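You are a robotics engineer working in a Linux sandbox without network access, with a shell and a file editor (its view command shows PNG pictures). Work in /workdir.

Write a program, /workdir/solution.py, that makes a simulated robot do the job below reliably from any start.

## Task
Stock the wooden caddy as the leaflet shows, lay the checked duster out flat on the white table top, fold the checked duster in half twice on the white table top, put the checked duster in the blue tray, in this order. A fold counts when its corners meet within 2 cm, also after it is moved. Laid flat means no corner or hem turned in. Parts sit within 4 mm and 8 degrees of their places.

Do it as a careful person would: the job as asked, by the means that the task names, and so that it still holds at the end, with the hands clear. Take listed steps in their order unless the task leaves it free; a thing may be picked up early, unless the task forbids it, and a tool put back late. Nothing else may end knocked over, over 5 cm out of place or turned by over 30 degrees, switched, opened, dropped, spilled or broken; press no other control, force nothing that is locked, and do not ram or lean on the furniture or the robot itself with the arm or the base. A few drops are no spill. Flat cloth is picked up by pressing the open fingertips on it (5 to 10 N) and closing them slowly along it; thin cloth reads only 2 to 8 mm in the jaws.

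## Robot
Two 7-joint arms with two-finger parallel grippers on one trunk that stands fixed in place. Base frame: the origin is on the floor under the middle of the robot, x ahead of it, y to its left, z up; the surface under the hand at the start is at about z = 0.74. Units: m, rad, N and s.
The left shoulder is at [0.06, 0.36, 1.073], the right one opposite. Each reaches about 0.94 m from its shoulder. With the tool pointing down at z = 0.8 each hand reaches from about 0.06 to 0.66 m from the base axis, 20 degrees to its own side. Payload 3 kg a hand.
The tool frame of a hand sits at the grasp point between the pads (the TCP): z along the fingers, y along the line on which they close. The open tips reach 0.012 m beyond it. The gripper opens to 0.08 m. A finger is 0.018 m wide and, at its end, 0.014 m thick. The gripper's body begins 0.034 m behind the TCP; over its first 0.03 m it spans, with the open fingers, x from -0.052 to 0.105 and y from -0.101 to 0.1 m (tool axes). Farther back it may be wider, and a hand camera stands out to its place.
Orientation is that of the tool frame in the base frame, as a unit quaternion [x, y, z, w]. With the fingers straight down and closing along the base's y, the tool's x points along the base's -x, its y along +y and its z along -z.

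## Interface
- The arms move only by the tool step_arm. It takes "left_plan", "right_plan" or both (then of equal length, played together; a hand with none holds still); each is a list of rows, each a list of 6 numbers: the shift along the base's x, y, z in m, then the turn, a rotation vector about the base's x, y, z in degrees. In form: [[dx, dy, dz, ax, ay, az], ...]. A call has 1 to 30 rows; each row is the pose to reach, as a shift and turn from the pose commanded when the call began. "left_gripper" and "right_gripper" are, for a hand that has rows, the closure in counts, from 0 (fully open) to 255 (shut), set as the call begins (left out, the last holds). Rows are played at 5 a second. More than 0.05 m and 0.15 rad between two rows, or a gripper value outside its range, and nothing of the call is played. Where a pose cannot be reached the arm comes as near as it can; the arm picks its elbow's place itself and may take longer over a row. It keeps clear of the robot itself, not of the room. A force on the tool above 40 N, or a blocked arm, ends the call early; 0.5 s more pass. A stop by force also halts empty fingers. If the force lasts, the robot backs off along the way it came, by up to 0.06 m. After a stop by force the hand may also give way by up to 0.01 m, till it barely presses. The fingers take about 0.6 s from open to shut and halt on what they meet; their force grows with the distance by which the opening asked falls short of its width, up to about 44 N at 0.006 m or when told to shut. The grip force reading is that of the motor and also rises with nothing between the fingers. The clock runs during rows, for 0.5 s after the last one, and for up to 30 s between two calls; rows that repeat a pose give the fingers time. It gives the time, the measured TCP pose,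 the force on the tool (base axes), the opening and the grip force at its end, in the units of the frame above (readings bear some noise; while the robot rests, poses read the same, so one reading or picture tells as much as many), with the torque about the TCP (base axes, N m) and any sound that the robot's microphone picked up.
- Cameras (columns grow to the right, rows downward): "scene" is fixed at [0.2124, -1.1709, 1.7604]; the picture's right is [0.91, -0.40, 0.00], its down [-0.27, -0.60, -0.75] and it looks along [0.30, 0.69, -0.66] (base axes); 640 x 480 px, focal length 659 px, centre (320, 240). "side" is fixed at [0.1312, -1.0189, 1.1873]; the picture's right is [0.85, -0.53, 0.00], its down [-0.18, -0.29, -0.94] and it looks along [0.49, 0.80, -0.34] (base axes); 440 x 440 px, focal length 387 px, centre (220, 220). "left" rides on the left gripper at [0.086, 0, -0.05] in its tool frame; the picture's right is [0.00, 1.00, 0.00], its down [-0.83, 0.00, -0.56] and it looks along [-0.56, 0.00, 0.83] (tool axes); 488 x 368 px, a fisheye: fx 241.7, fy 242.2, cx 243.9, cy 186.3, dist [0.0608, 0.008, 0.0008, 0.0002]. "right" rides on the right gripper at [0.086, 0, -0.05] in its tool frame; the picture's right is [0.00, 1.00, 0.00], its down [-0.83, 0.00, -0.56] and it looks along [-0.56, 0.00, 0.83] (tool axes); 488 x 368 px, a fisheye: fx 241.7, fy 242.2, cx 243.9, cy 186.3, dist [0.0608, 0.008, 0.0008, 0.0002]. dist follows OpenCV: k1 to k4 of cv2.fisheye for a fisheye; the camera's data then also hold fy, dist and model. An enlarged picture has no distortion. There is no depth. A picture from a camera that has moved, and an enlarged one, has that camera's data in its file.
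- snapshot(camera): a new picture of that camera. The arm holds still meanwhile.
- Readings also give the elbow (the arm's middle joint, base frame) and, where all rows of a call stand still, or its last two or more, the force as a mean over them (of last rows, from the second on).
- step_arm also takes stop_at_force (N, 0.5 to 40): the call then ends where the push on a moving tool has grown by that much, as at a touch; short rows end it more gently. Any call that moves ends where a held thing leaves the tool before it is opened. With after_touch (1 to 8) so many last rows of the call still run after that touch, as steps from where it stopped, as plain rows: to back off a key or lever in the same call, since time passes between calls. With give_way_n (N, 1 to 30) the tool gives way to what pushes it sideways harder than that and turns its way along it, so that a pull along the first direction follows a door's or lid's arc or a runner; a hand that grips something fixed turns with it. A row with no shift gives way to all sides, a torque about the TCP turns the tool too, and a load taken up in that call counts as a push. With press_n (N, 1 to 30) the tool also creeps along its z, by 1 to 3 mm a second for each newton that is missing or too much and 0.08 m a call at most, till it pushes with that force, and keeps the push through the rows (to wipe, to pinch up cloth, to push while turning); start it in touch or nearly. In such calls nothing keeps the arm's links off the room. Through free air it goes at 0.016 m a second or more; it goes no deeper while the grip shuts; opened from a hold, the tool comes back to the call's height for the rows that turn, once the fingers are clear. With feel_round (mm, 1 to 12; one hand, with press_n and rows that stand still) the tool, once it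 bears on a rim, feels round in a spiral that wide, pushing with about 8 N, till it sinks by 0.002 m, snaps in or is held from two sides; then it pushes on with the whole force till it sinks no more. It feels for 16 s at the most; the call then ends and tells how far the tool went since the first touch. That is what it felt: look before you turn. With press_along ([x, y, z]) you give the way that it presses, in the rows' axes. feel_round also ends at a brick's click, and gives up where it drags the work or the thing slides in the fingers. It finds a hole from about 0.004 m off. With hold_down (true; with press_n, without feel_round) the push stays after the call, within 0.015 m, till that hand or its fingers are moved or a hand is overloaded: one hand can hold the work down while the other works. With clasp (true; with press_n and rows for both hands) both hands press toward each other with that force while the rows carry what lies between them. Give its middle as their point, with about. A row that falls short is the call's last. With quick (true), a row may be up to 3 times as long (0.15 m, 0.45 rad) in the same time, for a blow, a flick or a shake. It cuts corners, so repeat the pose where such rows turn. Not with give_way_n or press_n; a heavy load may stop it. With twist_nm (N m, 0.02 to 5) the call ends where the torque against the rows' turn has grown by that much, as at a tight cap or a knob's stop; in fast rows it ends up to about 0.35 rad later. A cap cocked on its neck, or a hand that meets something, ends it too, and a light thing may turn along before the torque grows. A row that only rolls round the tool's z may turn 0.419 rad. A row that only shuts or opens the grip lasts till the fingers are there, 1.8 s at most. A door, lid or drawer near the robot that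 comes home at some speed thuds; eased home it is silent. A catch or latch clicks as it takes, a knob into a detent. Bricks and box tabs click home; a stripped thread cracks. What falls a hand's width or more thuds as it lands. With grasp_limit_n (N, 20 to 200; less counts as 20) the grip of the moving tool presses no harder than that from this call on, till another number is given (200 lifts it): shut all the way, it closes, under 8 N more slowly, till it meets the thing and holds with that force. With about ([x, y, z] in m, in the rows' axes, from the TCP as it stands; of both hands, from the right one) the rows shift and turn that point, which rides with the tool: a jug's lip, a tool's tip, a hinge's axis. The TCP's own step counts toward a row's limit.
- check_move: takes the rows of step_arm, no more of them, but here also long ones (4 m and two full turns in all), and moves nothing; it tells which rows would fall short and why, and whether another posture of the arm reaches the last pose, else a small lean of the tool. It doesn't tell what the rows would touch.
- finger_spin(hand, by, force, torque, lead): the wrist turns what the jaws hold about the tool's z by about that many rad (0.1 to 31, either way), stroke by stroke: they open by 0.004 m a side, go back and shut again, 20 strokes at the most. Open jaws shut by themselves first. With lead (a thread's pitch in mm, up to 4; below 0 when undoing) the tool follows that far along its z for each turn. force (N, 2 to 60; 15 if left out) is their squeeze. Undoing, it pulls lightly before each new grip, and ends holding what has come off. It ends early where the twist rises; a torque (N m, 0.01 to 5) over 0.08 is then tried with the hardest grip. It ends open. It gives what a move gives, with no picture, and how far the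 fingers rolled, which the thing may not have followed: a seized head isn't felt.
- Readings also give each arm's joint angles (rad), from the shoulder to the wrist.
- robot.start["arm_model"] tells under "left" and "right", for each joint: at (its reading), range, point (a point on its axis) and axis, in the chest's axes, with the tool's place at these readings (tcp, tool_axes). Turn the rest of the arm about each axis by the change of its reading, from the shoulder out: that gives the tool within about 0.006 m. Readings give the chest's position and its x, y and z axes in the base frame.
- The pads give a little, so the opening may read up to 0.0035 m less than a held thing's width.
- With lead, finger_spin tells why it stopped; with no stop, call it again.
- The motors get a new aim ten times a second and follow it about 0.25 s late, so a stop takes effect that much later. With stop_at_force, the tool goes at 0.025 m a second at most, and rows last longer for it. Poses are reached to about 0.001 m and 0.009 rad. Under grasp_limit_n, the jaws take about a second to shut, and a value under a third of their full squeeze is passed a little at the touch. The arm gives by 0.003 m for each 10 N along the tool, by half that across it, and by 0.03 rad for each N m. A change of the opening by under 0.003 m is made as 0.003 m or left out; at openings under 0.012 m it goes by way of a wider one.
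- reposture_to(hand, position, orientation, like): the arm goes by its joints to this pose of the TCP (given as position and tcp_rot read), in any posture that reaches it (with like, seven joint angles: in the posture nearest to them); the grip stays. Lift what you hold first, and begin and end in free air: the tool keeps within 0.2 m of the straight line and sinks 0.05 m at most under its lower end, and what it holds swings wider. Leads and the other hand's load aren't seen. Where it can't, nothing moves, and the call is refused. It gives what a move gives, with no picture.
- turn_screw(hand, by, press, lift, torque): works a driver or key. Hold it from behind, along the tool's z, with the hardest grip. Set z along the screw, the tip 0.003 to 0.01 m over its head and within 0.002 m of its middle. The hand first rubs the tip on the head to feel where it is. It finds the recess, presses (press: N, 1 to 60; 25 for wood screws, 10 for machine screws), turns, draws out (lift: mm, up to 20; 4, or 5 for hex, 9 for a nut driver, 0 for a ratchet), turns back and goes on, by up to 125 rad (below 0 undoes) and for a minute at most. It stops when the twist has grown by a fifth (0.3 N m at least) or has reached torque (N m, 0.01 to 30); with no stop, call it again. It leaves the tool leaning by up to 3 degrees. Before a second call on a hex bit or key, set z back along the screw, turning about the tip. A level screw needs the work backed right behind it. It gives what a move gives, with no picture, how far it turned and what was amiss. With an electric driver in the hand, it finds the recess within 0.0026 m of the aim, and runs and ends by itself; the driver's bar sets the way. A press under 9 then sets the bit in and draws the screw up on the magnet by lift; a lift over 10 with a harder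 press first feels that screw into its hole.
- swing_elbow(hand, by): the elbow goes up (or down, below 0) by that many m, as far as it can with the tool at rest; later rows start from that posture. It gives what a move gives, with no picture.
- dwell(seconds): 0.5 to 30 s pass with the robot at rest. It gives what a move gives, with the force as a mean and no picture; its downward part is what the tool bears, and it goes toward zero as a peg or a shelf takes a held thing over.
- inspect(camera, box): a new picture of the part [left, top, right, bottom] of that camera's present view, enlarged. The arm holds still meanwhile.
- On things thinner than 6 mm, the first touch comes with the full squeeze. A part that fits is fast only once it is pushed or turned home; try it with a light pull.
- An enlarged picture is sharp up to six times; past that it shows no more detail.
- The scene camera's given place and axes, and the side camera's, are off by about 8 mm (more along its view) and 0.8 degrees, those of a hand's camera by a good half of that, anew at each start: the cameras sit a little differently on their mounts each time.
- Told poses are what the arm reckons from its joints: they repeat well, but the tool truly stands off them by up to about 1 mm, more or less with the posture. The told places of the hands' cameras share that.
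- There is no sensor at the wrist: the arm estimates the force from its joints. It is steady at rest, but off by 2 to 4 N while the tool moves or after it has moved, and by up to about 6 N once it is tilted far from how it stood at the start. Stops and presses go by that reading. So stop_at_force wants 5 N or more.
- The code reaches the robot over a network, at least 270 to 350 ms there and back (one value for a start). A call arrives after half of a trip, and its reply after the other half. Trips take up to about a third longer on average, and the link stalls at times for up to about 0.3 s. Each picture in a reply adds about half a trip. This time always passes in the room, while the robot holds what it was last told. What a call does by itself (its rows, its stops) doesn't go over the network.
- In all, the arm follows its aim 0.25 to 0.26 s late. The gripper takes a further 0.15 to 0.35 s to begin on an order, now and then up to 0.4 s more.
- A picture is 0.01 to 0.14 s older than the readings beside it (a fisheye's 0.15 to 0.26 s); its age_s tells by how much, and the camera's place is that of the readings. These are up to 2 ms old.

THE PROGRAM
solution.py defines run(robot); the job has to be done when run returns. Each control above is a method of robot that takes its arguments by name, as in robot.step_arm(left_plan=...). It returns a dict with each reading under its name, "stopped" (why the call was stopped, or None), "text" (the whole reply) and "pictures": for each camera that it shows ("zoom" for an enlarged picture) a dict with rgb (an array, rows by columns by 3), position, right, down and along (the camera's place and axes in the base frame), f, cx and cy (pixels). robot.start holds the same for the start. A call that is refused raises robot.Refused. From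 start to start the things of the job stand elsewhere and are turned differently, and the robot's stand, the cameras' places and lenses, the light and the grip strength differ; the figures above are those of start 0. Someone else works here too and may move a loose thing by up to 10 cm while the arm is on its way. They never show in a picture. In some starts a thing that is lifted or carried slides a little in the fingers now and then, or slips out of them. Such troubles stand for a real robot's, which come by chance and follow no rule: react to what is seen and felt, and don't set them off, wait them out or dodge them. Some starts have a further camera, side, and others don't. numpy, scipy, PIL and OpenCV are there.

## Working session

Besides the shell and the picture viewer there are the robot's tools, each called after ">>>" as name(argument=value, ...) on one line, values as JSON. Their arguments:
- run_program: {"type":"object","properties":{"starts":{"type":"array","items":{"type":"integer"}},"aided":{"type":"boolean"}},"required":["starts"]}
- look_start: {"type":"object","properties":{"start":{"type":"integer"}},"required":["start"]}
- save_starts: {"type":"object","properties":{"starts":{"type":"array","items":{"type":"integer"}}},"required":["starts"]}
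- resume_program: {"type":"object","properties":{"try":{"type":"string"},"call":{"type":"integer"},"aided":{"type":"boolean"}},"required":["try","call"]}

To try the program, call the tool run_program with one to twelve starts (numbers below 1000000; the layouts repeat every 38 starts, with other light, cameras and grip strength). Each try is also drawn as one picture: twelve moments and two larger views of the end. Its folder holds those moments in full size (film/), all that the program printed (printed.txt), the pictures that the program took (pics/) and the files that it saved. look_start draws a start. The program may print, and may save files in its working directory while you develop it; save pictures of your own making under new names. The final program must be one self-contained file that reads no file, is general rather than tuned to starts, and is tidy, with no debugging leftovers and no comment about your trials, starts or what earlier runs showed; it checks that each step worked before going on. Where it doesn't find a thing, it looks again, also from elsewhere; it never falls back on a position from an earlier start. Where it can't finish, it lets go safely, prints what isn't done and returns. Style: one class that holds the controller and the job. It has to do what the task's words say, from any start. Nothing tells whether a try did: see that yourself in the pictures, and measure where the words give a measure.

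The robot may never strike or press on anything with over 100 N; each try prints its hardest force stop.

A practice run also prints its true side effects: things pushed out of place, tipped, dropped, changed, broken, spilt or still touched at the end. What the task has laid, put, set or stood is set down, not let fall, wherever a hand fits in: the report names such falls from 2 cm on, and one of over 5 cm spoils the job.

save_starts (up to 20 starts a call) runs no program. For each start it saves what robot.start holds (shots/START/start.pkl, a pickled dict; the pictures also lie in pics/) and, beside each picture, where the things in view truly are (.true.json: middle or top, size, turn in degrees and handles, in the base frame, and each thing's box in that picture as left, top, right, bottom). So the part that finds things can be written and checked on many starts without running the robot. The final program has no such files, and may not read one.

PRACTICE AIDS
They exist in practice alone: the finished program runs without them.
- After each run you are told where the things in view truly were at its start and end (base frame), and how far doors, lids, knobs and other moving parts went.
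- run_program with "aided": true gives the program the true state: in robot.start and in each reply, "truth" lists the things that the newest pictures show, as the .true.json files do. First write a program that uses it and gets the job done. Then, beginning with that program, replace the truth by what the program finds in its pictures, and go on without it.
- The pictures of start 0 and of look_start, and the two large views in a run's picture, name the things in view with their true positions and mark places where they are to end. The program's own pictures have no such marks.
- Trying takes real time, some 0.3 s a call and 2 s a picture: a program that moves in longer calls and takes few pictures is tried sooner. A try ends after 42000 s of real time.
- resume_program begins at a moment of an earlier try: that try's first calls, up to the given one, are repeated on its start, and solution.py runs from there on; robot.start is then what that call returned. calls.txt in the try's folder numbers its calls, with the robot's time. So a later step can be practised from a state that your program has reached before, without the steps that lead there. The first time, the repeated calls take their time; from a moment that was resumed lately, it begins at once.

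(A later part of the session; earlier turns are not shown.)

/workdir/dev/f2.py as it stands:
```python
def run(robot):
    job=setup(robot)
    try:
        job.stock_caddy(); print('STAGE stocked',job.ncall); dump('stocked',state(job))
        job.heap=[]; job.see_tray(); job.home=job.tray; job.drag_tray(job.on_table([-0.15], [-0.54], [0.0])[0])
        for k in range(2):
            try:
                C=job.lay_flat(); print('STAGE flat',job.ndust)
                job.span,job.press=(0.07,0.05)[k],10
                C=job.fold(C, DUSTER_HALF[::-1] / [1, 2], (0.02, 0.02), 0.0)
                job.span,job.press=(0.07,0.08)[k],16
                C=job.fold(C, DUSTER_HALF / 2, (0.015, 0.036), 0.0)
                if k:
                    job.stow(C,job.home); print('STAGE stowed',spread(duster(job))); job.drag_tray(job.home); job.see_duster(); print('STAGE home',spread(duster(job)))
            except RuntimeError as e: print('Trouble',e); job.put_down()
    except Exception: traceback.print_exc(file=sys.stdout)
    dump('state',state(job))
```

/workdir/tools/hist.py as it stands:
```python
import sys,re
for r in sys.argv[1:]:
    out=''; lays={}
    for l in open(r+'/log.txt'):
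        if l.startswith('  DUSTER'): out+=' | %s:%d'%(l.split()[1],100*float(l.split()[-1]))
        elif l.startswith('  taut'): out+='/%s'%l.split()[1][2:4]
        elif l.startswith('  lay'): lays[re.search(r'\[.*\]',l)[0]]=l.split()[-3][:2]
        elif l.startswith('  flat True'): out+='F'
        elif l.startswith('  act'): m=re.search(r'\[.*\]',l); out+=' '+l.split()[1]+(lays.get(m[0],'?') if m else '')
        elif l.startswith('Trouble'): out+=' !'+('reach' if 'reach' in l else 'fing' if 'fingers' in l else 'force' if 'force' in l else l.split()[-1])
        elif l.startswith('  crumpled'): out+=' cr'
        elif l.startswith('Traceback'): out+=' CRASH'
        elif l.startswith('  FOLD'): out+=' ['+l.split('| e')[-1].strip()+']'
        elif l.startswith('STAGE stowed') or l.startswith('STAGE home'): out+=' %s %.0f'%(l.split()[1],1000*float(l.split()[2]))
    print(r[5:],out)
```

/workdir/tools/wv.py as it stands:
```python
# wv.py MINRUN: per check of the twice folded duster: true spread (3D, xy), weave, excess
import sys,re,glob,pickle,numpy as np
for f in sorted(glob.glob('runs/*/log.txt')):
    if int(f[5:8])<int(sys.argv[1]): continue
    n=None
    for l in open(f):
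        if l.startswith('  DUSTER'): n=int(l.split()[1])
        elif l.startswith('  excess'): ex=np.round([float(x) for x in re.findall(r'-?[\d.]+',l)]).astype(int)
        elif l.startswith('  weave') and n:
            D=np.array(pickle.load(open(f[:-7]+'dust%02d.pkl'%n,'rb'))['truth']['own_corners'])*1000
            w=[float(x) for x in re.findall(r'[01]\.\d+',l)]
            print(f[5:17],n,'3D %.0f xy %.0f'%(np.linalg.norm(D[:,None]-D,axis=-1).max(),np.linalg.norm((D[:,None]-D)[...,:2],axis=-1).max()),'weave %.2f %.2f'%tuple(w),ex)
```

>>> run_program(starts=[294,295,296,297,298,299,300,301,302,303,304,305], aided=true)

```text
start 294: the program ran to its end; ended at 1400 s after 629 calls; force stops 0; side effects: none; picture: runs/121_start294/film.png
truly, at the start (base frame, m): wooden caddy middle [0.797, 0.234, 0.78], turned -95.0 degrees; white sleeving spool middle [0.56, 0.447, 0.762], turned 137.0 degrees; red sleeving spool middle [0.546, 0.248, 0.762], turned 112.0 degrees; yellow sleeving spool middle [0.67, 0.146, 0.762], turned -74.0 degrees; green sleeving spool middle [0.581, 0.015, 0.762], turned 87.0 degrees; blue terminal pot middle [0.661, 0.251, 0.764], turned -7.0 degrees; red terminal pot middle [0.781, 0.419, 0.764], turned -110.0 degrees; yellow terminal pot middle [0.702, 0.452, 0.764], turned -26.0 degrees; amber tape roll middle [0.635, 0.532, 0.749], turned 58.0 degrees; amber tape roll middle [0.671, 0.332, 0.749], turned 114.0 degrees; amber tape roll middle [0.823, 0.494, 0.749], turned 65.0 degrees; checked duster middle [0.736, -0.155, 0.763], its own corners [[0.637, -0.078, 0.748], [0.728, -0.135, 0.741], [0.858, -0.166, 0.742], [0.676, -0.251, 0.741]], 22% lying open; white table top top [0.798, -0.106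, 0.74], turned -94.0 degrees; tray top [0.627, -0.416, 0.744], turned -85.0 degrees; blue tray middle [0.627, -0.416, 0.757], turned -85.0 degrees
truly, at the end (base frame, m): wooden caddy middle [0.799, 0.229, 0.78], turned -94.0 degrees; white sleeving spool middle [0.841, 0.318, 0.78], turned 123.0 degrees; red sleeving spool middle [0.838, 0.259, 0.78], turned 124.0 degrees; yellow sleeving spool middle [0.833, 0.195, 0.78], turned 7.0 degrees; green sleeving spool middle [0.83, 0.133, 0.78], turned 97.0 degrees; blue terminal pot middle [0.778, 0.323, 0.77], turned -95.0 degrees; red terminal pot middle [0.774, 0.268, 0.77], turned -118.0 degrees; yellow terminal pot middle [0.771, 0.212, 0.77], turned -93.0 degrees; amber tape roll middle [0.763, 0.143, 0.786], turned -46.0 degrees; amber tape roll middle [0.762, 0.142, 0.767], turned 106.0 degrees; amber tape roll middle [0.763, 0.142, 0.805], turned -41.0 degrees; checked duster middle [0.63, -0.412, 0.748], its own corners [[0.564, -0.519, 0.748], [0.563, -0.517, 0.747], [0.567, -0.521, 0.745], [0.57, -0.52, 0.751]], 27% lying open; white table top top [0.798, -0.106, 0.74], turned -94.0 degrees; tray top [0.624, -0.417, 0.744], turned -85.0 degrees; blue tray middle [0.624, -0.417, 0.757], turned -85.0 degrees

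start 295: the program ran to its end; ended at 3070 s after 1226 calls; force stops 1, the hardest at 50 N; side effects: none; picture: runs/121_start295/film.png
truly, at the start (base frame, m): wooden caddy middle [0.654, 0.132, 0.78], turned 63.0 degrees; white sleeving spool middle [0.386, 0.458, 0.762], turned 150.0 degrees; red sleeving spool middle [0.48, 0.312, 0.762], turned -6.0 degrees; yellow sleeving spool middle [0.498, 0.036, 0.762], turned -3.0 degrees; green sleeving spool middle [0.399, 0.309, 0.762], turned -48.0 degrees; blue terminal pot middle [0.564, 0.35, 0.764], turned -170.0 degrees; red terminal pot middle [0.43, 0.159, 0.764], turned 74.0 degrees; yellow terminal pot middle [0.719, 0.464, 0.764], turned 107.0 degrees; amber tape roll middle [0.534, 0.438, 0.749], turned -30.0 degrees; amber tape roll middle [0.671, 0.38, 0.749], turned 87.0 degrees; amber tape roll middle [0.491, 0.237, 0.749], turned -84.0 degrees; checked duster middle [0.574, -0.249, 0.767], its own corners [[0.449, -0.168, 0.745], [0.561, -0.239, 0.741], [0.658, -0.321, 0.741], [0.51, -0.252, 0.783]], 18% lying open; white table top top [0.661, -0.172, 0.74], turned -94.0 degrees; tray top [0.559, -0.495, 0.744], turned -84.0 degrees; caddy leaflet middle [0.9, 0.234, 0.873], turned -95.0 degrees; blue tray middle [0.559, -0.495, 0.757], turned -84.0 degrees
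truly, at the end (base frame, m): wooden caddy middle [0.653, 0.132, 0.78], turned 64.0 degrees; white sleeving spool middle [0.58, 0.063, 0.78], turned 100.0 degrees; red sleeving spool middle [0.607, 0.119, 0.78], turned -26.0 degrees; green sleeving spool middle [0.662, 0.231, 0.78], turned -37.0 degrees; blue terminal pot middle [0.638, 0.035, 0.77], turned 170.0 degrees; red terminal pot middle [0.663, 0.086, 0.77], turned -126.0 degrees; yellow terminal pot middle [0.687, 0.137, 0.77], turned 156.0 degrees; amber tape roll middle [0.72, 0.196, 0.805], turned -20.0 degrees; amber tape roll middle [0.72, 0.197, 0.786], turned 67.0 degrees; amber tape roll middle [0.72, 0.196, 0.767], turned -84.0 degrees; checked duster middle [0.562, -0.501, 0.747], its own corners [[0.497, -0.608, 0.745], [0.496, -0.607, 0.747], [0.501, -0.603, 0.755], [0.505, -0.61, 0.745]], 26% lying open; white table top top [0.661, -0.172, 0.74], turned -94.0 degrees; tray top [0.561, -0.497, 0.744], turned -83.0 degrees; blue tray middle [0.561, -0.497, 0.757], turned -83.0 degrees

start 296: the program ran to its end; ended at 2981 s after 1180 calls; force stops 0; side effects: none; picture: runs/121_start296/film.png
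truly, at the start (base frame, m): wooden caddy middle [0.712, 0.196, 0.78], turned -99.0 degrees; white sleeving spool middle [0.507, 0.311, 0.762], turned 16.0 degrees; red sleeving spool middle [0.634, 0.367, 0.762], turned -96.0 degrees; yellow sleeving spool middle [0.476, 0.107, 0.762], turned 85.0 degrees; green sleeving spool middle [0.598, 0.042, 0.762], turned 140.0 degrees; blue terminal pot middle [0.829, 0.231, 0.764], turned 28.0 degrees; red terminal pot middle [0.45, -0.012, 0.764], turned 48.0 degrees; yellow terminal pot middle [0.848, 0.346, 0.764], turned 109.0 degrees; amber tape roll middle [0.54, 0.401, 0.749], turned -132.0 degrees; amber tape roll middle [0.594, 0.188, 0.749], turned -115.0 degrees; amber tape roll middle [0.727, 0.383, 0.749], turned 16.0 degrees; checked duster middle [0.575, -0.242, 0.77], its own corners [[0.498, -0.126, 0.746], [0.584, -0.233, 0.741], [0.618, -0.324, 0.741], [0.548, -0.195, 0.822]], 14% lying open; white table top top [0.694, -0.214, 0.74], turned -99.0 degrees; tray top [0.597, -0.512, 0.744], turned -129.0 degrees; blue tray middle [0.597, -0.512, 0.757], turned -129.0 degrees; caddy leaflet middle [0.967, 0.201, 0.873], turned -101.0 degrees
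truly, at the end (base frame, m): wooden caddy middle [0.713, 0.196, 0.78], turned -100.0 degrees; white sleeving spool middle [0.764, 0.282, 0.78], turned 16.0 degrees; red sleeving spool middle [0.752, 0.22, 0.78], turned -106.0 degrees; yellow sleeving spool middle [0.742, 0.159, 0.78], turned 114.0 degrees; green sleeving spool middle [0.732, 0.098, 0.78], turned 169.0 degrees; blue terminal pot middle [0.701, 0.293, 0.77], turned 88.0 degrees; red terminal pot middle [0.691, 0.237, 0.77], turned 68.0 degrees; yellow terminal pot middle [0.683, 0.181, 0.77], turned 99.0 degrees; amber tape roll middle [0.668, 0.113, 0.786], turned -162.0 degrees; amber tape roll middle [0.668, 0.114, 0.767], turned -115.0 degrees; amber tape roll middle [0.667, 0.113, 0.805], turned -88.0 degrees; checked duster middle [0.53, -0.372, 0.757], its own corners [[0.562, -0.259, 0.743], [0.517, -0.256, 0.742], [0.563, -0.257, 0.741], [0.574, -0.26, 0.741]], 20% lying open; white table top top [0.694, -0.214, 0.74], turned -99.0 degrees; tray top [0.462, -0.722, 0.744], turned -99.0 degrees

start 297: the program ran to its end; ended at 1524 s after 687 calls; force stops 1, the hardest at 51 N; side effects: none; picture: runs/121_start297/film.png
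truly, at the start (base frame, m): wooden caddy middle [0.656, 0.221, 0.78], turned -89.0 degrees; white sleeving spool middle [0.529, 0.233, 0.762], turned 47.0 degrees; red sleeving spool middle [0.466, 0.352, 0.762], turned 154.0 degrees; yellow sleeving spool middle [0.58, -0.039, 0.762], turned -110.0 degrees; green sleeving spool middle [0.426, 0.237, 0.762], turned -36.0 degrees; blue terminal pot middle [0.612, 0.44, 0.764], turned -14.0 degrees; red terminal pot middle [0.386, 0.163, 0.764], turned 37.0 degrees; yellow terminal pot middle [0.466, 0.528, 0.764], turned -24.0 degrees; amber tape roll middle [0.541, 0.494, 0.749], turned -8.0 degrees; amber tape roll middle [0.688, 0.467, 0.749], turned 96.0 degrees; amber tape roll middle [0.777, 0.474, 0.749], turned 157.0 degrees; checked duster middle [0.552, -0.142, 0.773], its own corners [[0.427, -0.084, 0.741], [0.53, -0.147, 0.741], [0.635, -0.197, 0.741], [0.543, -0.17, 0.741]], 14% lying open; white table top top [0.656, -0.132, 0.74], turned -95.0 degrees; tray top [0.491, -0.487, 0.744], turned -104.0 degrees; blue tray middle [0.491, -0.487, 0.757], turned -104.0 degrees; caddy leaflet middle [0.905, 0.186, 0.873], turned -91.0 degrees
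truly, at the end (base frame, m): wooden caddy middle [0.658, 0.216, 0.78], turned -92.0 degrees; white sleeving spool middle [0.697, 0.306, 0.78], turned 54.0 degrees; red sleeving spool middle [0.694, 0.245, 0.78], turned 142.0 degrees; green sleeving spool middle [0.689, 0.123, 0.78], turned -50.0 degrees; blue terminal pot middle [0.634, 0.31, 0.77], turned 55.0 degrees; red terminal pot middle [0.631, 0.254, 0.77], turned -44.0 degrees; yellow terminal pot middle [0.628, 0.199, 0.77], turned -143.0 degrees; amber tape roll middle [0.621, 0.128, 0.767], turned -48.0 degrees; amber tape roll middle [0.621, 0.128, 0.786], turned 56.0 degrees; amber tape roll middle [0.622, 0.129, 0.805], turned 37.0 degrees; checked duster middle [0.487, -0.487, 0.748], its own corners [[0.391, -0.562, 0.745], [0.393, -0.557, 0.75], [0.388, -0.56, 0.748], [0.389, -0.562, 0.747]], 26% lying open; white table top top [0.656, -0.132, 0.74], turned -95.0 degrees; tray top [0.494, -0.481, 0.744], turned -104.0 degrees; blue tray middle [0.494, -0.481, 0.757], turned -104.0 degrees

start 298: the program ran to its end; ended at 1223 s after 566 calls; force stops 0; side effects: none; picture: runs/121_start298/film.png
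truly, at the start (base frame, m): wooden caddy middle [0.64, 0.45, 0.78], turned -86.0 degrees; white sleeving spool middle [0.468, 0.61, 0.762], turned 83.0 degrees; red sleeving spool middle [0.773, 0.376, 0.762], turned -53.0 degrees; yellow sleeving spool middle [0.511, 0.198, 0.762], turned -170.0 degrees; green sleeving spool middle [0.608, 0.199, 0.762], turned 118.0 degrees; blue terminal pot middle [0.59, 0.104, 0.764], turned -149.0 degrees; red terminal pot middle [0.432, 0.342, 0.764], turned -58.0 degrees; yellow terminal pot middle [0.53, 0.63, 0.764], turned 173.0 degrees; amber tape roll middle [0.392, 0.579, 0.749], turned 118.0 degrees; amber tape roll middle [0.459, 0.438, 0.749], turned 66.0 degrees; amber tape roll middle [0.478, 0.53, 0.749], turned 3.0 degrees; checked duster middle [0.659, 0.006, 0.766], its own corners [[0.556, 0.092, 0.741], [0.645, 0.007, 0.741], [0.748, -0.075, 0.741], [0.702, -0.104, 0.769]], 16% lying open; white table top top [0.743, 0.007, 0.74], turned -86.0 degrees; tray top [0.687, -0.297, 0.744], turned -104.0 degrees
truly, at the end (base frame, m): wooden caddy middle [0.64, 0.447, 0.78], turned -86.0 degrees; white sleeving spool middle [0.668, 0.541, 0.78], turned 73.0 degrees; red sleeving spool middle [0.672, 0.481, 0.78], turned -63.0 degrees; yellow sleeving spool middle [0.678, 0.419, 0.78], turned 160.0 degrees; green sleeving spool middle [0.682, 0.357, 0.78], turned 138.0 degrees; blue terminal pot middle [0.605, 0.537, 0.77], turned 32.0 degrees; red terminal pot middle [0.609, 0.481, 0.77], turned -48.0 degrees; yellow terminal pot middle [0.614, 0.426, 0.77], turned 53.0 degrees; amber tape roll middle [0.615, 0.356, 0.805], turned 108.0 degrees; amber tape roll middle [0.615, 0.358, 0.767], turned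 56.0 degrees; amber tape roll middle [0.615, 0.356, 0.786], turned -6.0 degrees; checked duster middle [0.692, -0.296, 0.748], its own corners [[0.591, -0.366, 0.746], [0.59, -0.368, 0.748], [0.593, -0.374, 0.75], [0.596, -0.374, 0.745]], 27% lying open; white table top top [0.743, 0.007, 0.74], turned -86.0 degrees; tray top [0.688, -0.294, 0.744], turned -104.0 degrees

start 299: the program ran to its end; ended at 1290 s after 588 calls; force stops 0; side effects: none; picture: runs/121_start299/film.png
truly, at the start (base frame, m): wooden caddy middle [0.8, 0.222, 0.78], turned -91.0 degrees; white sleeving spool middle [0.544, 0.383, 0.762], turned 92.0 degrees; red sleeving spool middle [0.648, 0.508, 0.762], turned -36.0 degrees; yellow sleeving spool middle [0.569, 0.168, 0.762], turned 69.0 degrees; green sleeving spool middle [0.684, 0.184, 0.762], turned 86.0 degrees; blue terminal pot middle [0.651, 0.024, 0.764], turned 128.0 degrees; red terminal pot middle [0.525, 0.557, 0.764], turned 35.0 degrees; yellow terminal pot middle [0.825, 0.428, 0.764], turned -33.0 degrees; amber tape roll middle [0.641, 0.397, 0.749], turned -88.0 degrees; amber tape roll middle [0.644, 0.281, 0.749], turned 179.0 degrees; amber tape roll middle [0.752, 0.436, 0.749], turned -89.0 degrees; checked duster middle [0.768, -0.082, 0.769], its own corners [[0.643, -0.056, 0.743], [0.755, -0.091, 0.741], [0.876, -0.093, 0.741], [0.726, -0.156, 0.742]], 17% lying open; white table top top [0.829, -0.072, 0.74], turned -90.0 degrees; tray top [0.704, -0.358, 0.744], turned -84.0 degrees; blue tray middle [0.704, -0.358, 0.757], turned -84.0 degrees
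truly, at the end (base frame, m): wooden caddy middle [0.8, 0.222, 0.78], turned -91.0 degrees; white sleeving spool middle [0.837, 0.314, 0.78], turned 83.0 degrees; red sleeving spool middle [0.836, 0.253, 0.78], turned -56.0 degrees; yellow sleeving spool middle [0.835, 0.191, 0.78], turned 39.0 degrees; green sleeving spool middle [0.833, 0.128, 0.78], turned 68.0 degrees; blue terminal pot middle [0.775, 0.315, 0.77], turned -4.0 degrees; red terminal pot middle [0.773, 0.26, 0.77], turned -1.0 degrees; yellow terminal pot middle [0.772, 0.204, 0.77], turned -23.0 degrees; amber tape roll middle [0.767, 0.136, 0.805], turned -108.0 degrees; amber tape roll middle [0.766, 0.136, 0.767], turned 169.0 degrees; amber tape roll middle [0.767, 0.136, 0.786], turned 131.0 degrees; checked duster middle [0.707, -0.358, 0.748], its own corners [[0.64, -0.464, 0.748], [0.641, -0.464, 0.746], [0.645, -0.464, 0.745], [0.646, -0.466, 0.75]], 26% lying open; white table top top [0.829, -0.072, 0.74], turned -90.0 degrees; tray top [0.705, -0.358, 0.744], turned -84.0 degrees

start 300: the program ran to its end; ended at 2978 s after 1268 calls; force stops 0; side effects: none; picture: runs/121_start300/film.png
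truly, at the start (base frame, m): wooden caddy middle [0.583, 0.498, 0.78], turned -84.0 degrees; white sleeving spool middle [0.422, 0.678, 0.762], turned 2.0 degrees; red sleeving spool middle [0.338, 0.407, 0.762], turned 130.0 degrees; yellow sleeving spool middle [0.523, 0.293, 0.762], turned 134.0 degrees; green sleeving spool middle [0.435, 0.422, 0.762], turned 30.0 degrees; blue terminal pot middle [0.426, 0.219, 0.764], turned 130.0 degrees; red terminal pot middle [0.356, 0.329, 0.764], turned -94.0 degrees; yellow terminal pot middle [0.347, 0.612, 0.764], turned -7.0 degrees; amber tape roll middle [0.303, 0.492, 0.749], turned 161.0 degrees; amber tape roll middle [0.389, 0.544, 0.749], turned -90.0 degrees; amber tape roll middle [0.62, 0.704, 0.749], turned -160.0 degrees; checked duster middle [0.631, 0.011, 0.766], its own corners [[0.51, 0.058, 0.741], [0.594, 0.01, 0.741], [0.739, -0.057, 0.741], [0.566, -0.049, 0.743]], 21% lying open; white table top top [0.691, 0.121, 0.74], turned -77.0 degrees; tray top [0.722, -0.334, 0.744], turned -72.0 degrees
truly, at the end (base frame, m): wooden caddy middle [0.582, 0.499, 0.78], turned -84.0 degrees; white sleeving spool middle [0.608, 0.595, 0.78], turned -18.0 degrees; red sleeving spool middle [0.615, 0.535, 0.78], turned 120.0 degrees; yellow sleeving spool middle [0.622, 0.472, 0.78], turned 104.0 degrees; green sleeving spool middle [0.627, 0.411, 0.78], turned 10.0 degrees; blue terminal pot middle [0.544, 0.589, 0.77], turned -171.0 degrees; red terminal pot middle [0.55, 0.534, 0.77], turned 16.0 degrees; yellow terminal pot middle [0.556, 0.478, 0.77], turned -67.0 degrees; amber tape roll middle [0.56, 0.409, 0.767], turned 61.0 degrees; amber tape roll middle [0.56, 0.409, 0.786], turned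 -130.0 degrees; amber tape roll middle [0.559, 0.409, 0.805], turned 69.0 degrees; checked duster middle [0.729, -0.331, 0.748], its own corners [[0.682, -0.448, 0.752], [0.682, -0.442, 0.748], [0.694, -0.448, 0.745], [0.685, -0.446, 0.753]], 26% lying open; white table top top [0.691, 0.121, 0.74], turned -77.0 degrees; tray top [0.724, -0.33, 0.744], turned -73.0 degrees

start 301: the program ran to its end; ended at 1230 s after 554 calls; force stops 0; side effects: none; picture: runs/121_start301/film.png
truly, at the start (base frame, m): wooden caddy middle [0.653, 0.343, 0.78], turned 107.0 degrees; white sleeving spool middle [0.554, 0.648, 0.762], turned -8.0 degrees; red sleeving spool middle [0.465, 0.441, 0.762], turned 138.0 degrees; yellow sleeving spool middle [0.55, 0.151, 0.762], turned 105.0 degrees; green sleeving spool middle [0.498, 0.235, 0.762], turned -121.0 degrees; blue terminal pot middle [0.41, 0.207, 0.764], turned 93.0 degrees; red terminal pot middle [0.459, 0.528, 0.764], turned 160.0 degrees; yellow terminal pot middle [0.619, 0.702, 0.764], turned -175.0 degrees; amber tape roll middle [0.348, 0.489, 0.749], turned -72.0 degrees; amber tape roll middle [0.474, 0.35, 0.749], turned 85.0 degrees; amber tape roll middle [0.358, 0.581, 0.749], turned 163.0 degrees; checked duster middle [0.681, -0.048, 0.768], its own corners [[0.563, -0.006, 0.749], [0.667, -0.053, 0.741], [0.786, -0.074, 0.741], [0.629, -0.118, 0.746]], 17% lying open; white table top top [0.752, 0.06, 0.74], turned -78.0 degrees; tray top [0.701, -0.379, 0.744], turned -95.0 degrees; blue tray middle [0.701, -0.379, 0.757], turned -95.0 degrees
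truly, at the end (base frame, m): wooden caddy middle [0.651, 0.343, 0.78], turned 108.0 degrees; white sleeving spool middle [0.646, 0.244, 0.78], turned -28.0 degrees; red sleeving spool middle [0.626, 0.303, 0.78], turned 117.0 degrees; yellow sleeving spool middle [0.607, 0.363, 0.78], turned 84.0 degrees; green sleeving spool middle [0.588, 0.42, 0.78], turned -111.0 degrees; blue terminal pot middle [0.706, 0.262, 0.77], turned 83.0 degrees; red terminal pot middle [0.689, 0.316, 0.77], turned -160.0 degrees; yellow terminal pot middle [0.671, 0.369, 0.77], turned -95.0 degrees; amber tape roll middle [0.654, 0.436, 0.786], turned -91.0 degrees; amber tape roll middle [0.653, 0.436, 0.767], turned 95.0 degrees; amber tape roll middle [0.653, 0.436, 0.805], turned 154.0 degrees; checked duster middle [0.702, -0.384, 0.748], its own corners [[0.626, -0.48, 0.753], [0.625, -0.483, 0.745], [0.621, -0.48, 0.746], [0.624, -0.483, 0.752]], 26% lying open; white table top top [0.752, 0.06, 0.74], turned -78.0 degrees; tray top [0.697, -0.384, 0.744], turned -96.0 degrees

start 302: the program ran to its end; ended at 3295 s after 1346 calls; force stops 0; side effects: none; picture: runs/121_start302/film.png
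truly, at the start (base frame, m): wooden caddy middle [0.525, 0.586, 0.78], turned -80.0 degrees; white sleeving spool middle [0.29, 0.568, 0.762], turned 12.0 degrees; red sleeving spool middle [0.62, 0.653, 0.762], turned 105.0 degrees; yellow sleeving spool middle [0.464, 0.368, 0.762], turned -92.0 degrees; green sleeving spool middle [0.565, 0.361, 0.762], turned 143.0 degrees; blue terminal pot middle [0.326, 0.468, 0.764], turned 124.0 degrees; red terminal pot middle [0.374, 0.572, 0.764], turned 175.0 degrees; yellow terminal pot middle [0.34, 0.633, 0.764], turned 173.0 degrees; amber tape roll middle [0.294, 0.713, 0.749], turned 153.0 degrees; amber tape roll middle [0.474, 0.279, 0.749], turned 67.0 degrees; amber tape roll middle [0.429, 0.752, 0.749], turned -175.0 degrees; checked duster middle [0.538, 0.12, 0.77], its own corners [[0.413, 0.137, 0.745], [0.528, 0.116, 0.741], [0.637, 0.132, 0.741], [0.482, 0.077, 0.741]], 17% lying open; white table top top [0.664, 0.178, 0.74], turned -78.0 degrees; tray top [0.62, -0.164, 0.744], turned -104.0 degrees; blue tray middle [0.62, -0.164, 0.757], turned -104.0 degrees
truly, at the end (base frame, m): wooden caddy middle [0.526, 0.58, 0.78], turned -79.0 degrees; white sleeving spool middle [0.545, 0.679, 0.78], turned -16.0 degrees; red sleeving spool middle [0.555, 0.617, 0.78], turned 66.0 degrees; yellow sleeving spool middle [0.568, 0.555, 0.78], turned -131.0 degrees; green sleeving spool middle [0.579, 0.495, 0.78], turned 144.0 degrees; blue terminal pot middle [0.481, 0.665, 0.77], turned 174.0 degrees; red terminal pot middle [0.492, 0.61, 0.77], turned 155.0 degrees; yellow terminal pot middle [0.502, 0.556, 0.77], turned 164.0 degrees; amber tape roll middle [0.511, 0.486, 0.786], turned 114.0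 degrees; amber tape roll middle [0.511, 0.486, 0.767], turned 167.0 degrees; amber tape roll middle [0.512, 0.486, 0.805], turned 146.0 degrees; checked duster middle [0.629, -0.174, 0.748], its own corners [[0.539, -0.252, 0.754], [0.534, -0.248, 0.745], [0.53, -0.252, 0.746], [0.534, -0.249, 0.756]], 27% lying open; white table top top [0.664, 0.178, 0.74], turned -78.0 degrees; tray top [0.62, -0.166, 0.744], turned -104.0 degrees

start 303: the program ran to its end; ended at 1514 s after 637 calls; force stops 0; side effects: none; picture: runs/121_start303/film.png
truly, at the start (base frame, m): wooden caddy middle [0.785, 0.135, 0.78], turned -91.0 degrees; white sleeving spool middle [0.503, 0.089, 0.762], turned -7.0 degrees; red sleeving spool middle [0.611, 0.519, 0.762], turned -142.0 degrees; yellow sleeving spool middle [0.586, 0.089, 0.762], turned -106.0 degrees; green sleeving spool middle [0.768, 0.453, 0.762], turned -103.0 degrees; blue terminal pot middle [0.661, 0.102, 0.764], turned 102.0 degrees; red terminal pot middle [0.534, 0.349, 0.764], turned -58.0 degrees; yellow terminal pot middle [0.72, 0.357, 0.764], turned 21.0 degrees; amber tape roll middle [0.516, 0.441, 0.749], turned 140.0 degrees; amber tape roll middle [0.52, 0.197, 0.749], turned 21.0 degrees; amber tape roll middle [0.638, 0.357, 0.749], turned -83.0 degrees; checked duster middle [0.714, -0.112, 0.77], its own corners [[0.595, -0.061, 0.746], [0.703, -0.108, 0.741], [0.808, -0.11, 0.741], [0.67, -0.132, 0.819]], 15% lying open; white table top top [0.781, -0.125, 0.74], turned -90.0 degrees; tray top [0.633, -0.541, 0.744], turned -66.0 degrees
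truly, at the end (base frame, m): wooden caddy middle [0.788, 0.132, 0.78], turned -91.0 degrees; white sleeving spool middle [0.826, 0.224, 0.78], turned 22.0 degrees; red sleeving spool middle [0.825, 0.163, 0.78], turned 89.0 degrees; yellow sleeving spool middle [0.824, 0.101, 0.78], turned 163.0 degrees; green sleeving spool middle [0.822, 0.039, 0.78], turned -113.0 degrees; blue terminal pot middle [0.762, 0.225, 0.77], turned 113.0 degrees; red terminal pot middle [0.761, 0.17, 0.77], turned -88.0 degrees; yellow terminal pot middle [0.76, 0.114, 0.77], turned 20.0 degrees; amber tape roll middle [0.755, 0.045, 0.805], turned 110.0 degrees; amber tape roll middle [0.756, 0.045, 0.767], turned 21.0 degrees; amber tape roll middle [0.756, 0.045, 0.786], turned -103.0 degrees; checked duster middle [0.642, -0.54, 0.748], its own corners [[0.611, -0.659, 0.757], [0.619, -0.664, 0.746], [0.608, -0.661, 0.746], [0.606, -0.655, 0.752]], 27% lying open; white table top top [0.781, -0.125, 0.74], turned -90.0 degrees; tray top [0.634, -0.541, 0.744], turned -66.0 degrees; blue tray middle [0.634, -0.541, 0.757], turned -66.0 degrees

start 304: the program ran to its end; ended at 1302 s after 585 calls; force stops 0; side effects: none; picture: runs/121_start304/film.png
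truly, at the start (base frame, m): wooden caddy middle [0.66, 0.216, 0.78], turned -86.0 degrees; white sleeving spool middle [0.523, 0.24, 0.762], turned -17.0 degrees; red sleeving spool middle [0.424, 0.304, 0.762], turned -158.0 degrees; yellow sleeving spool middle [0.492, 0.041, 0.762], turned -63.0 degrees; green sleeving spool middle [0.713, 0.41, 0.762], turned 6.0 degrees; blue terminal pot middle [0.446, 0.237, 0.764], turned -117.0 degrees; red terminal pot middle [0.526, 0.165, 0.764], turned -179.0 degrees; yellow terminal pot middle [0.65, 0.507, 0.764], turned 78.0 degrees; amber tape roll middle [0.53, 0.38, 0.749], turned -110.0 degrees; amber tape roll middle [0.468, 0.496, 0.749], turned 65.0 degrees; amber tape roll middle [0.574, 0.499, 0.749], turned 162.0 degrees; checked duster middle [0.627, -0.164, 0.765], its own corners [[0.549, -0.064, 0.743], [0.617, -0.151, 0.741], [0.72, -0.239, 0.741], [0.623, -0.098, 0.775]], 17% lying open; white table top top [0.723, -0.097, 0.74], turned -88.0 degrees; tray top [0.619, -0.489, 0.744], turned -104.0 degrees; blue tray middle [0.619, -0.489, 0.757], turned -104.0 degrees; caddy leaflet middle [0.916, 0.292, 0.873], turned -89.0 degrees
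truly, at the end (base frame, m): wooden caddy middle [0.662, 0.211, 0.78], turned -90.0 degrees; white sleeving spool middle [0.698, 0.303, 0.78], turned -11.0 degrees; red sleeving spool middle [0.698, 0.241, 0.78], turned -161.0 degrees; yellow sleeving spool middle [0.697, 0.181, 0.78], turned -27.0 degrees; green sleeving spool middle [0.698, 0.119, 0.78], turned 4.0 degrees; blue terminal pot middle [0.635, 0.305, 0.77], turned -106.0 degrees; red terminal pot middle [0.635, 0.248, 0.77], turned -169.0 degrees; yellow terminal pot middle [0.634, 0.192, 0.77], turned 26.0 degrees; amber tape roll middle [0.63, 0.122, 0.767], turned -140.0 degrees; amber tape roll middle [0.631, 0.122, 0.786], turned 15.0 degrees; amber tape roll middle [0.63, 0.122, 0.805], turned 122.0 degrees; checked duster middle [0.62, -0.489, 0.748], its own corners [[0.522, -0.567, 0.748], [0.521, -0.56, 0.746], [0.522, -0.563, 0.745], [0.523, -0.57, 0.749]], 27% lying open; white table top top [0.723, -0.097, 0.74], turned -88.0 degrees; tray top [0.619, -0.483, 0.744], turned -104.0 degrees; blue tray middle [0.619, -0.483, 0.757], turned -104.0 degrees

start 305: the program ran to its end; ended at 1914 s after 802 calls; force stops 0; side effects: none; picture: runs/121_start305/film.png
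truly, at the start (base frame, m): wooden caddy middle [0.748, 0.236, 0.78], turned 76.0 degrees; white sleeving spool middle [0.554, 0.506, 0.762], turned 127.0 degrees; red sleeving spool middle [0.744, 0.442, 0.762], turned -60.0 degrees; yellow sleeving spool middle [0.618, 0.288, 0.762], turned -131.0 degrees; green sleeving spool middle [0.652, 0.484, 0.762], turned 44.0 degrees; blue terminal pot middle [0.59, 0.214, 0.764], turned 10.0 degrees; red terminal pot middle [0.598, 0.036, 0.764], turned -86.0 degrees; yellow terminal pot middle [0.876, 0.49, 0.764], turned 155.0 degrees; amber tape roll middle [0.519, 0.108, 0.749], turned -40.0 degrees; amber tape roll middle [0.583, 0.406, 0.749], turned 106.0 degrees; amber tape roll middle [0.875, 0.399, 0.749], turned 94.0 degrees; checked duster middle [0.687, -0.141, 0.766], its own corners [[0.574, -0.076, 0.741], [0.688, -0.132, 0.741], [0.79, -0.191, 0.741], [0.66, -0.113, 0.805]], 17% lying open; white table top top [0.73, -0.124, 0.74], turned -100.0 degrees; tray top [0.639, -0.534, 0.744], turned -87.0 degrees
truly, at the end (base frame, m): wooden caddy middle [0.751, 0.236, 0.78], turned 76.0 degrees; white sleeving spool middle [0.694, 0.154, 0.78], turned 97.0 degrees; red sleeving spool middle [0.708, 0.216, 0.78], turned -68.0 degrees; yellow sleeving spool middle [0.723, 0.275, 0.78], turned -110.0 degrees; green sleeving spool middle [0.738, 0.334, 0.78], turned 4.0 degrees; blue terminal pot middle [0.756, 0.138, 0.77], turned -80.0 degrees; red terminal pot middle [0.77, 0.193, 0.77], turned -37.0 degrees; yellow terminal pot middle [0.783, 0.248, 0.77], turned 96.0 degrees; amber tape roll middle [0.802, 0.315, 0.767], turned -10.0 degrees; amber tape roll middle [0.802, 0.314, 0.786], turned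 86.0 degrees; amber tape roll middle [0.802, 0.315, 0.805], turned 84.0 degrees; checked duster middle [0.648, -0.539, 0.748], its own corners [[0.569, -0.634, 0.748], [0.599, -0.627, 0.75], [0.578, -0.643, 0.75], [0.569, -0.633, 0.754]], 27% lying open; white table top top [0.73, -0.124, 0.74], turned -100.0 degrees; tray top [0.639, -0.539, 0.744], turned -86.0 degrees; blue tray middle [0.639, -0.539, 0.757], turned -86.0 degrees
```

```bash
cd /workdir; python3 tools/hist.py runs/121* | cut -c1-900; python3 tools/wv.py 121; python3 tools/f2.py 121 | cut -c1-150; python3 tools/ly.py 121 | cut -c1-150
```

```text
121_start294  !fing !one !one | 1:22 tr | 2:41 H1.0in !repinch/41 | 3:51 H1.0in/34 | 4:89 W3.0ou/34 | 5:83 sl | 6:99F | 7:99 | 8:99 | 9:100 | 10:100 | 11:51 | 12:51 | 13:51 | 14:26 | 15:26 | 16:26 | 17:26 | 18:27 | 19:27 | 20:26 | 21:26 stowed 8 home 9
121_start295  | 1:18 tr | 2:37 H1.0in/39 | 3:43 H1.1on/24 | 4:52 H1.0in/38 | 5:38 H0.7in/36 | 6:36 H0.6in/37 | 7:35 H0.6in/38 | 8:41 H0.9on/25 | 9:45 H1.2in/39 | 10:36 tr | 11:23 H0.8in/38 | 12:43 H1.8on/20 | 13:83 W3.0ou/24 | 14:83 sl | 15:99F | 16:99 | 17:99 | 18:98 | 19:97 | 20:49 | 21:49 | 22:50 | 23:26 | 24:26 !meet | 25:26 tr | 26:16 tr | 27:18 tr | 28:25 tr | 29:31 H1.0in/42 | 30:50 H1.3in/41 | 31:50 H1.2on/29 | 32:39 H2.1on/18 | 33:73 W1.8ou/28 | 34:77 sl | 35:96 W5.0ou/34 | 36:76 sl | 37:98 W3.9ou/25 | 38:83 sl | 39:100 W3.6ou !0.211]/35 | 40:83 sl | 41:100F | 42:100 | 43:100 | 44:100 !force | 45:95 sl | 46:100F | 47:100 | 48:100 | 49:100 | 50:51 | 51:51 | 52:51 | 53:26 | 54:26 | 55:26 | 56:26 | 57:26 | 58:26 | 59:26 stowed 13 home 13
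121_start296  | 1:17 tr | 2:40 H0.8in/36 | 3:56 H1.2in/35 | 4:89 W3.0ou/34 | 5:81 sl | 6:100F | 7:100 | 8:100 | 9:99 | 10:98 | 11:52 | 12:52 | 13:51 | 14:26 | 15:26 | 16:26 | 17:27 | 18:27 | 19:26 | 20:26 !meet | 21:27 tr | 22:21 tr !repinch | 23:20 tr | 24:36 H1.0in !bare/38 | 25:23 tr | 26:36 H1.2in !bare/41 | 27:37 H1.2in/21 | 28:68 H2.3in/24 | 29:82 W3.2ou/34 | 30:81 sl | 31:99F | 32:99 | 33:99 | 34:98 | 35:53 | 36:53 | 37:54 | 38:27 | 39:27 | 40:27 | 41:27 !belong | 42:27 tr | 43:19 tr | 44:25 H0.7in/24 | 45:52 H1.1in/25 | 46:97F | 47:97 | 48:98 | 49:98 | 50:97 | 51:97 | 52:50 | 53:50 | 54:50 | 55:50 | 56:27 | 57:27 !meet | 58:27 tr | 59:23 tr !repinch | 60:20
121_start297  !one !fing | 1:14 tr | 2:46 H1.2in !bare !repinch/36 | 3:78 W3.0ou/35 | 4:79 sl | 5:99 W3.4ou/35 | 6:74 sl | 7:100F | 8:100 | 9:100 !stopped | 10:100 | 11:100 | 12:100 | 13:51 | 14:51 | 15:51 | 16:26 | 17:26 | 18:26 | 19:26 | 20:27 | 21:27 !missed | 22:25 | 23:26 !missed | 24:25 | 25:26 | 26:26 | 27:26 stowed 7 home 7
121_start298  | 1:16 H1.2in/31 | 2:49 H2.4in/30 | 3:83 W3.1ou/35 | 4:82 sl | 5:100F | 6:100 | 7:100 | 8:99 | 9:99 | 10:50 | 11:50 | 12:51 | 13:51 | 14:26 | 15:26 | 16:26 | 17:27 | 18:27 | 19:27 !missed | 20:27 | 21:27 | 22:26 | 23:26 stowed 9 home 9
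121_start299  !one !one | 1:17 tr | 2:19 tr | 3:32 H1.2in/34 | 4:71 W3.0ou/34 | 5:83 sl | 6:100F | 7:100 | 8:100 | 9:99 | 10:99 | 11:51 | 12:51 | 13:51 | 14:26 | 15:26 | 16:26 | 17:26 | 18:26 | 19:26 | 20:26 | 21:26 stowed 7 home 7
121_start300  !fing | 1:21 tr | 2:37 H1.0in/41 | 3:49 H1.5in/16 | 4:89 W3.7ou/31 | 5:79 sl | 6:91 W2.7ou !repinch/33 | 7:75 sl | 8:92 W2.7ou/25 | 9:86 sl | 10:100F | 11:100 | 12:100 | 13:99 | 14:51 | 15:51 | 16:51 | 17:51 | 18:26 | 19:26 | 20:26 | 21:26 | 22:26 | 23:26 | 24:26 | 25:26 !meet | 26:26 tr | 27:19 tr | 28:28 H0.7in/29 | 29:28 H0.7in/24 | 30:23 H0.4in/24 | 31:20 H0.6in/25 | 32:21 H0.9in/23 | 33:32 H1.0in/26 | 34:43 H1.0in/30 | 35:64 H2.7in/26 | 36:82 W3.0ou/34 | 37:82 sl | 38:100F | 39:100 | 40:100 | 41:99 | 42:99 | 43:51 | 44:51 | 45:51 | 46:52 | 47:25 | 48:25 | 49:25 | 50:26 | 51:27 | 52:27 !missed | 53:26 | 54:26 | 55:26 | 56:26 stowed 14 home 14
121_start301  | 1:17 tr | 2:28 H1.1in !bare/44 | 3:59 H1.4in/17 | 4:81 W2.3ou/27 | 5:78 sl | 6:99F | 7:99 | 8:99 | 9:98 | 10:98 | 11:51 | 12:51 | 13:51 | 14:26 | 15:26 | 16:26 | 17:26 | 18:26 | 19:26 | 20:26 stowed 9 home 9
121_start302  | 1:17 tr | 2:37 H1.0in/38 | 3:54 H2.0in/20 | 4:92 W2.8ou/24 | 5:82 sl | 6:100F | 7:100 | 8:100 | 9:99 | 10:51 | 11:51 | 12:51 | 13:26 | 14:26 !meet | 15:26 tr | 16:19 tr | 17:23 tr | 18:45 H1.4in/21 | 19:75 W2.6ou !bare !repinch !bare/25 | 20:86 sl !bare | 21:86 sl !bare | 22:86 sl !bare | 23:86 W2.6ou/29 | 24:70 sl | 25:96 W3.3ou/26 | 26:87 sl | 27:100F | 28:100 | 29:100 | 30:98 | 31:51 | 32:51 | 33:51 | 34:26 | 35:26 | 36:26 | 37:27 | 38:27 | 39:26 | 40:26 !meet | 41:26 tr | 42:18 tr | 43:18 tr | 44:22 tr | 45:30 H1.3in !bare/36 | 46:51 H1.5in !bare !repinch !bare/18 | 47:88 W3.6ou/31 | 48:76 sl | 49:89 W3.9ou/26 | 50:82 sl | 51:100 W3.7ou/25 | 52:87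 sl | 53:99F | 54:99 | 55:100 | 56:99 | 57:51 | 58:51 | 59:50 | 60:50 | 61:26 | 62:26 | 63:26 | 64:27 | 65:27 | 66:26 | 67:26 stowed 12 home 12
121_start303  | 1:15 tr | 2:23 H0.9in/29 | 3:31 tr | 4:31 H1.0in/35 | 5:35 tr | 6:31 H1.4in/34 | 7:28 H1.0on !bare/42 | 8:34 H1.1in !bare/33 | 9:81 W3.0ou/34 | 10:80 sl | 11:100F | 12:100 | 13:100 | 14:98 | 15:98 | 16:51 | 17:51 | 18:51 | 19:51 | 20:26 | 21:26 | 22:26 | 23:26 | 24:26 | 25:26 | 26:26 | 27:26 stowed 18 home 17
121_start304  !fing | 1:17 tr | 2:31 H1.1in !bare/34 | 3:47 H2.3in !repinch !fing | 4:48 H1.7in/35 | 5:61 H2.4in/32 | 6:90 W3.1ou/35 | 7:83 sl | 8:100F | 9:100 | 10:100 | 11:100 | 12:51 | 13:51 | 14:51 | 15:26 | 16:26 | 17:26 | 18:26 | 19:26 | 20:26 | 21:27 | 22:27 stowed 11 home 11
121_start305  | 1:17 tr | 2:31 H0.9in !repinch !fing | 3:16 tr | 4:39 H1.6in/19 | 5:67 H2.2in/31 | 6:84 W2.5ou !fing | 7:20 tr | 8:26 H0.9in/32 | 9:30 H1.3in/23 | 10:81 W2.2ou !repinch !repinch/27 | 11:73 sl | 12:89 W3.6ou/33 | 13:71 sl | 14:92 W2.9ou/25 | 15:85 sl | 16:100 W3.4ou/35 | 17:78 sl | 18:100F | 19:100 | 20:100 | 21:100 | 22:99 | 23:51 | 24:51 | 25:51 | 26:51 | 27:27 | 28:27 | 29:27 | 30:26 | 31:27 | 32:27 | 33:27 | 34:26 stowed 31 home 31
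121_start294 15 3D 9 xy 9 weave 0.93 0.93 [ 4 -1  5  7]
121_start294 21 3D 8 xy 7 weave 0.95 0.95 [5 7 0 2]
121_start295 24 3D 18 xy 17 weave 0.76 0.76 [ 5  4 -3  2]
121_start295 54 3D 12 xy 10 weave 0.91 0.91 [1 0 7 4]
121_start295 59 3D 13 xy 10 weave 0.95 0.95 [7 6 0 2]
121_start296 15 3D 14 xy 11 weave 0.86 0.86 [3 2 3 7]
121_start296 20 3D 15 xy 13 weave 0.74 0.74 [ 7  5 -3  4]
121_start296 57 3D 21 xy 19 weave 0.69 0.69 [1 7 6 4]
121_start297 17 3D 8 xy 6 weave 0.88 0.88 [1 1 3 6]
121_start297 27 3D 7 xy 7 weave 0.96 0.96 [ 3  7 -1 -4]
121_start298 15 3D 9 xy 9 weave 0.89 0.89 [5 7 5 1]
121_start298 23 3D 9 xy 9 weave 0.99 0.99 [2 3 7 6]
121_start299 15 3D 6 xy 5 weave 0.95 0.95 [5 7 1 1]
121_start299 21 3D 7 xy 6 weave 0.97 0.97 [-1  1  5  5]
121_start300 19 3D 12 xy 11 weave 0.81 0.81 [ 6  3 -1  2]
121_start300 25 3D 13 xy 12 weave 0.70 0.70 [1 0 8 5]
121_start300 48 3D 13 xy 8 weave 0.97 0.97 [ 6  9  2 -1]
121_start300 56 3D 14 xy 13 weave 0.98 0.98 [4 0 7 8]
121_start301 15 3D 11 xy 8 weave 0.95 0.95 [4 7 1 1]
121_start301 20 3D 9 xy 6 weave 0.95 0.95 [-1 -1  4  6]
121_start302 14 3D 14 xy 14 weave 0.62 0.62 [ 3  5 -1  3]
121_start302 35 3D 14 xy 14 weave 0.80 0.80 [4 5 0 0]
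121_start302 40 3D 17 xy 17 weave 0.51 0.51 [-1  0  5  6]
121_start302 62 3D 13 xy 10 weave 0.89 0.89 [3 2 0 2]
121_start302 67 3D 12 xy 9 weave 0.95 0.95 [-1  1  0  4]
121_start303 21 3D 14 xy 13 weave 0.97 0.97 [6 7 4 4]
121_start303 27 3D 18 xy 17 weave 0.96 0.96 [-1  5  7  7]
121_start304 16 3D 8 xy 8 weave 0.95 0.95 [1 8 4 5]
121_start304 22 3D 11 xy 11 weave 0.96 0.96 [5 6 3 8]
121_start305 28 3D 33 xy 33 weave 0.80 0.80 [3 6 2 9]
121_start305 34 3D 31 xy 31 weave 0.87 0.87 [5 5 1 9]
121_305 over  -1   7 bite -3 15 w2.9 far: shut -4 apex -52 over  -3 end   1 | hand-far -33 tip-hand -1 -3 z 11 28 | end -27  -9  ex [35. 12.]
121_296 over  10   8 bite 12 22 w2.7 far: shut -7 apex -44 over   0 end   0 | hand-far -29 tip-hand -2  0 z 24 34 | end -15   0  ex [27. 20.]
121_302 over  11   7 bite 13 20 w2.6 far: shut -5 apex -37 over   1 end   0 | hand-far -28 tip-hand -2 -1 z 26 32 | end -13   0  ex [21.  5.]
121_296 over  10   6 bite 14 14 w2.5 far: shut -2 apex -22 over  10 end   2 | hand-far -30 tip-hand  1  1 z 29 29 | end -10  -1  ex [ 3. 30.]
121_295 over   6   7 bite  6 19 w2.5 far: shut -9 apex -35 over   3 end   0 | hand-far -25 tip-hand -3 -2 z 18 31 | end -14   2  ex [16.  1.]
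121_302 over   9   7 bite 15 17 w2.6 far: shut -3 apex -26 over  12 end   0 | hand-far -32 tip-hand  1  2 z 29 32 | end -10   2  ex [ 9. 23.]
121_302 over   5  11 bite 20 14 w2.6 far: shut -7 apex -35 over   2 end   0 | hand-far -27 tip-hand  1  0 z 32 27 | end   0  -7  ex [18. 14.]
121_297 over  11   9 bite 15 19 w2.5 far: shut -7 apex -30 over  10 end   0 | hand-far -31 tip-hand  0  1 z 30 33 | end  -4   0  ex [13. 19.]
121_300 over  11   8 bite 13 15 w2.5 far: shut -1 apex -17 over   7 end   4 | hand-far -24 tip-hand  1  2 z 29 30 | end  -6   3  ex [-1. 25.]
121_304 over  11   7 bite 16 16 w2.6 far: shut -6 apex -35 over   1 end   4 | hand-far -28 tip-hand  0  1 z 32 31 | end  -1  -1  ex [18. 11.]
121_294 over  10   6 bite 12 15 w2.5 far: shut -2 apex -33 over   3 end   4 | hand-far -25 tip-hand  1  2 z 29 30 | end  -5   3  ex [ 1. 17.]
121_301 over   1  10 bite 11 13 w2.5 far: shut -3 apex -28 over  -2 end  -1 | hand-far -16 tip-hand -1 -2 z 23 25 | end   0   0  ex [10.  2.]
121_298 over   8   3 bite 11 16 w2.6 far: shut -3 apex -24 over   5 end   1 | hand-far -23 tip-hand -1  0 z 25 30 | end  -3   3  ex [7. 4.]
121_295 over  11   4 bite 12 16 w2.5 far: shut -2 apex -19 over   1 end   2 | hand-far -20 tip-hand  1  1 z 26 30 | end  -1   5  ex [ 5. 20.]
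121_299 over   9   4 bite 15 17 w2.7 far: shut -4 apex -73 over   5 end   1 | hand-far -21 tip-hand -1 -1 z 30 31 | end   0   4  ex [14. -2.]
121_303 over   7   2 bite 15 15 w2.6 far: shut -8 apex -93 over  -1 end  -1 | hand-far -17 tip-hand -1  0 z 26 26 | end   2   5  ex [16.  9.]
121_300 over  10   7 bite 19 22 w2.8 far: shut-11 apex -31 over   3 end   0 | hand-far -24 tip-hand -1  0 z 33 35 | end   2   7  ex [14. 16.]

121_294 u  2   4  -4 v -4  -2  -1 z  1  2  4  7 < 9> | u  4   4  -2 v -4  -3   0 z  5  7  8 11 < 8>
121_295 u -1   2 -15 v 10   8   9 z  1  1  6  8 <18>
121_295 u  4   8   1 v -1  -3 -10 z  1  2  3  8 <12> | u  8   9   4 v -3  -4  -7 z  5  5  7 15 <13>
121_296 u  1   0  -9 v -1  -7  -3 z  1  2  4 10 <14> | u  6   5  -6 v -3 -10  -5 z  5  5  8 13 <15>
121_296 u  7   3 -11 v -2   1   5 z  1  2  3  9 <21>
121_297 u  1   1  -3 v -1   0  -4 z  2  3  5  8 < 8> | u  2   3   0 v  1  -1  -5 z  5  7  8 10 < 7>
121_298 u  4   6  -2 v -4  -3   2 z  1  2  3  5 < 9> | u  8   8   4 v -5  -3   2 z  5  6  8 10 < 9>
121_299 u -1   4  -1 v -1   0  -2 z  1  3  4  6 < 6> | u  4   5  -1 v -1   0   2 z  5  6  8 10 < 7>
121_300 u  3   5  -3 v  3   1  -6 z  3  5  6 11 <12> | u  4  10  -1 v  3  -1  -4 z  6  9  9 15 <13>
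121_300 u  1   8   3 v -3  -1  -5 z  1  5 11 11 <13> | u  9  11   8 v -9  -5  -5 z  5  8 12 13 <14>
121_301 u  5   2   2 v -4  -3  -8 z  1  2  8  9 <11> | u  4   0  -3 v -3   0  -4 z  5  6 12 13 < 9>
121_302 u  2   1 -11 v  1   0   7 z  1  3  4  6 <14>
121_302 u -2   2 -12 v -1  -4   0 z  1  5  6  7 <14> | u -1   0 -17 v -2  -5   0 z  5  7  9 10 <17>
121_302 u  2   1  -7 v  7   1   2 z  1  2 12 10 <13> | u  3   0  -6 v  5   1   3 z  5  6 16 14 <12>
121_303 u  7   8   5 v -6 -11  -7 z  2  2  7 10 <14> | u  9   9   6 v -8 -14  -8 z  6  6 12 17 <18>
121_304 u  0  -1  -1 v -5   2   3 z  1  3  3  5 < 8> | u  2  -1  -2 v -3   5   7 z  5  6  8  9 <11>
121_305 u -2  -8 -32 v  2  11  -8 z  3  9  6  6 <33> | u -1  -9 -30 v -1   9  -6 z  8 14  9 10 <31>
fold2 mean [[0.0, 1.9, 2.9, -4.5], [0.0, -1.3, -1.4, -3.3], [1.4, 3.4, 5.9, 8.1]] sd [[0.0, 2.6, 4.2, 8.8], [0.0, 3.3, 4.7, 4.1], [0.7, 1.9, 2.7, 2.1]
turn mean [[0.0, 0.8, 0.3, 0.7], [0.0, -0.1, -0.3, -0.1], [-1.5, -1.0, -0.8, -0.6]] sd [[0.0, 1.5, 1.0, 2.2], [0.0, 1.2, 1.0, 1.5], [2.1, 1.9, 1.6, 1.
stow mean [[0.0, 1.7, 0.7, 0.4], [0.0, -1.0, -0.5, 1.2], [5.4, 4.6, 4.5, 4.6]] sd [[0.0, 2.1, 2.0, 2.6], [0.0, 1.9, 1.6, 2.0], [2.2, 2.0, 1.5, 1.6]]
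end mean [[0.0, 4.4, 3.9, -3.3], [0.0, -2.4, -2.2, -2.2], [5.4, 7.0, 9.6, 12.1]] sd [[0.0, 3.1, 5.4, 9.5], [0.0, 3.6, 5.6, 4.3], [0.8, 2.2, 2.4, 2.4]]
```

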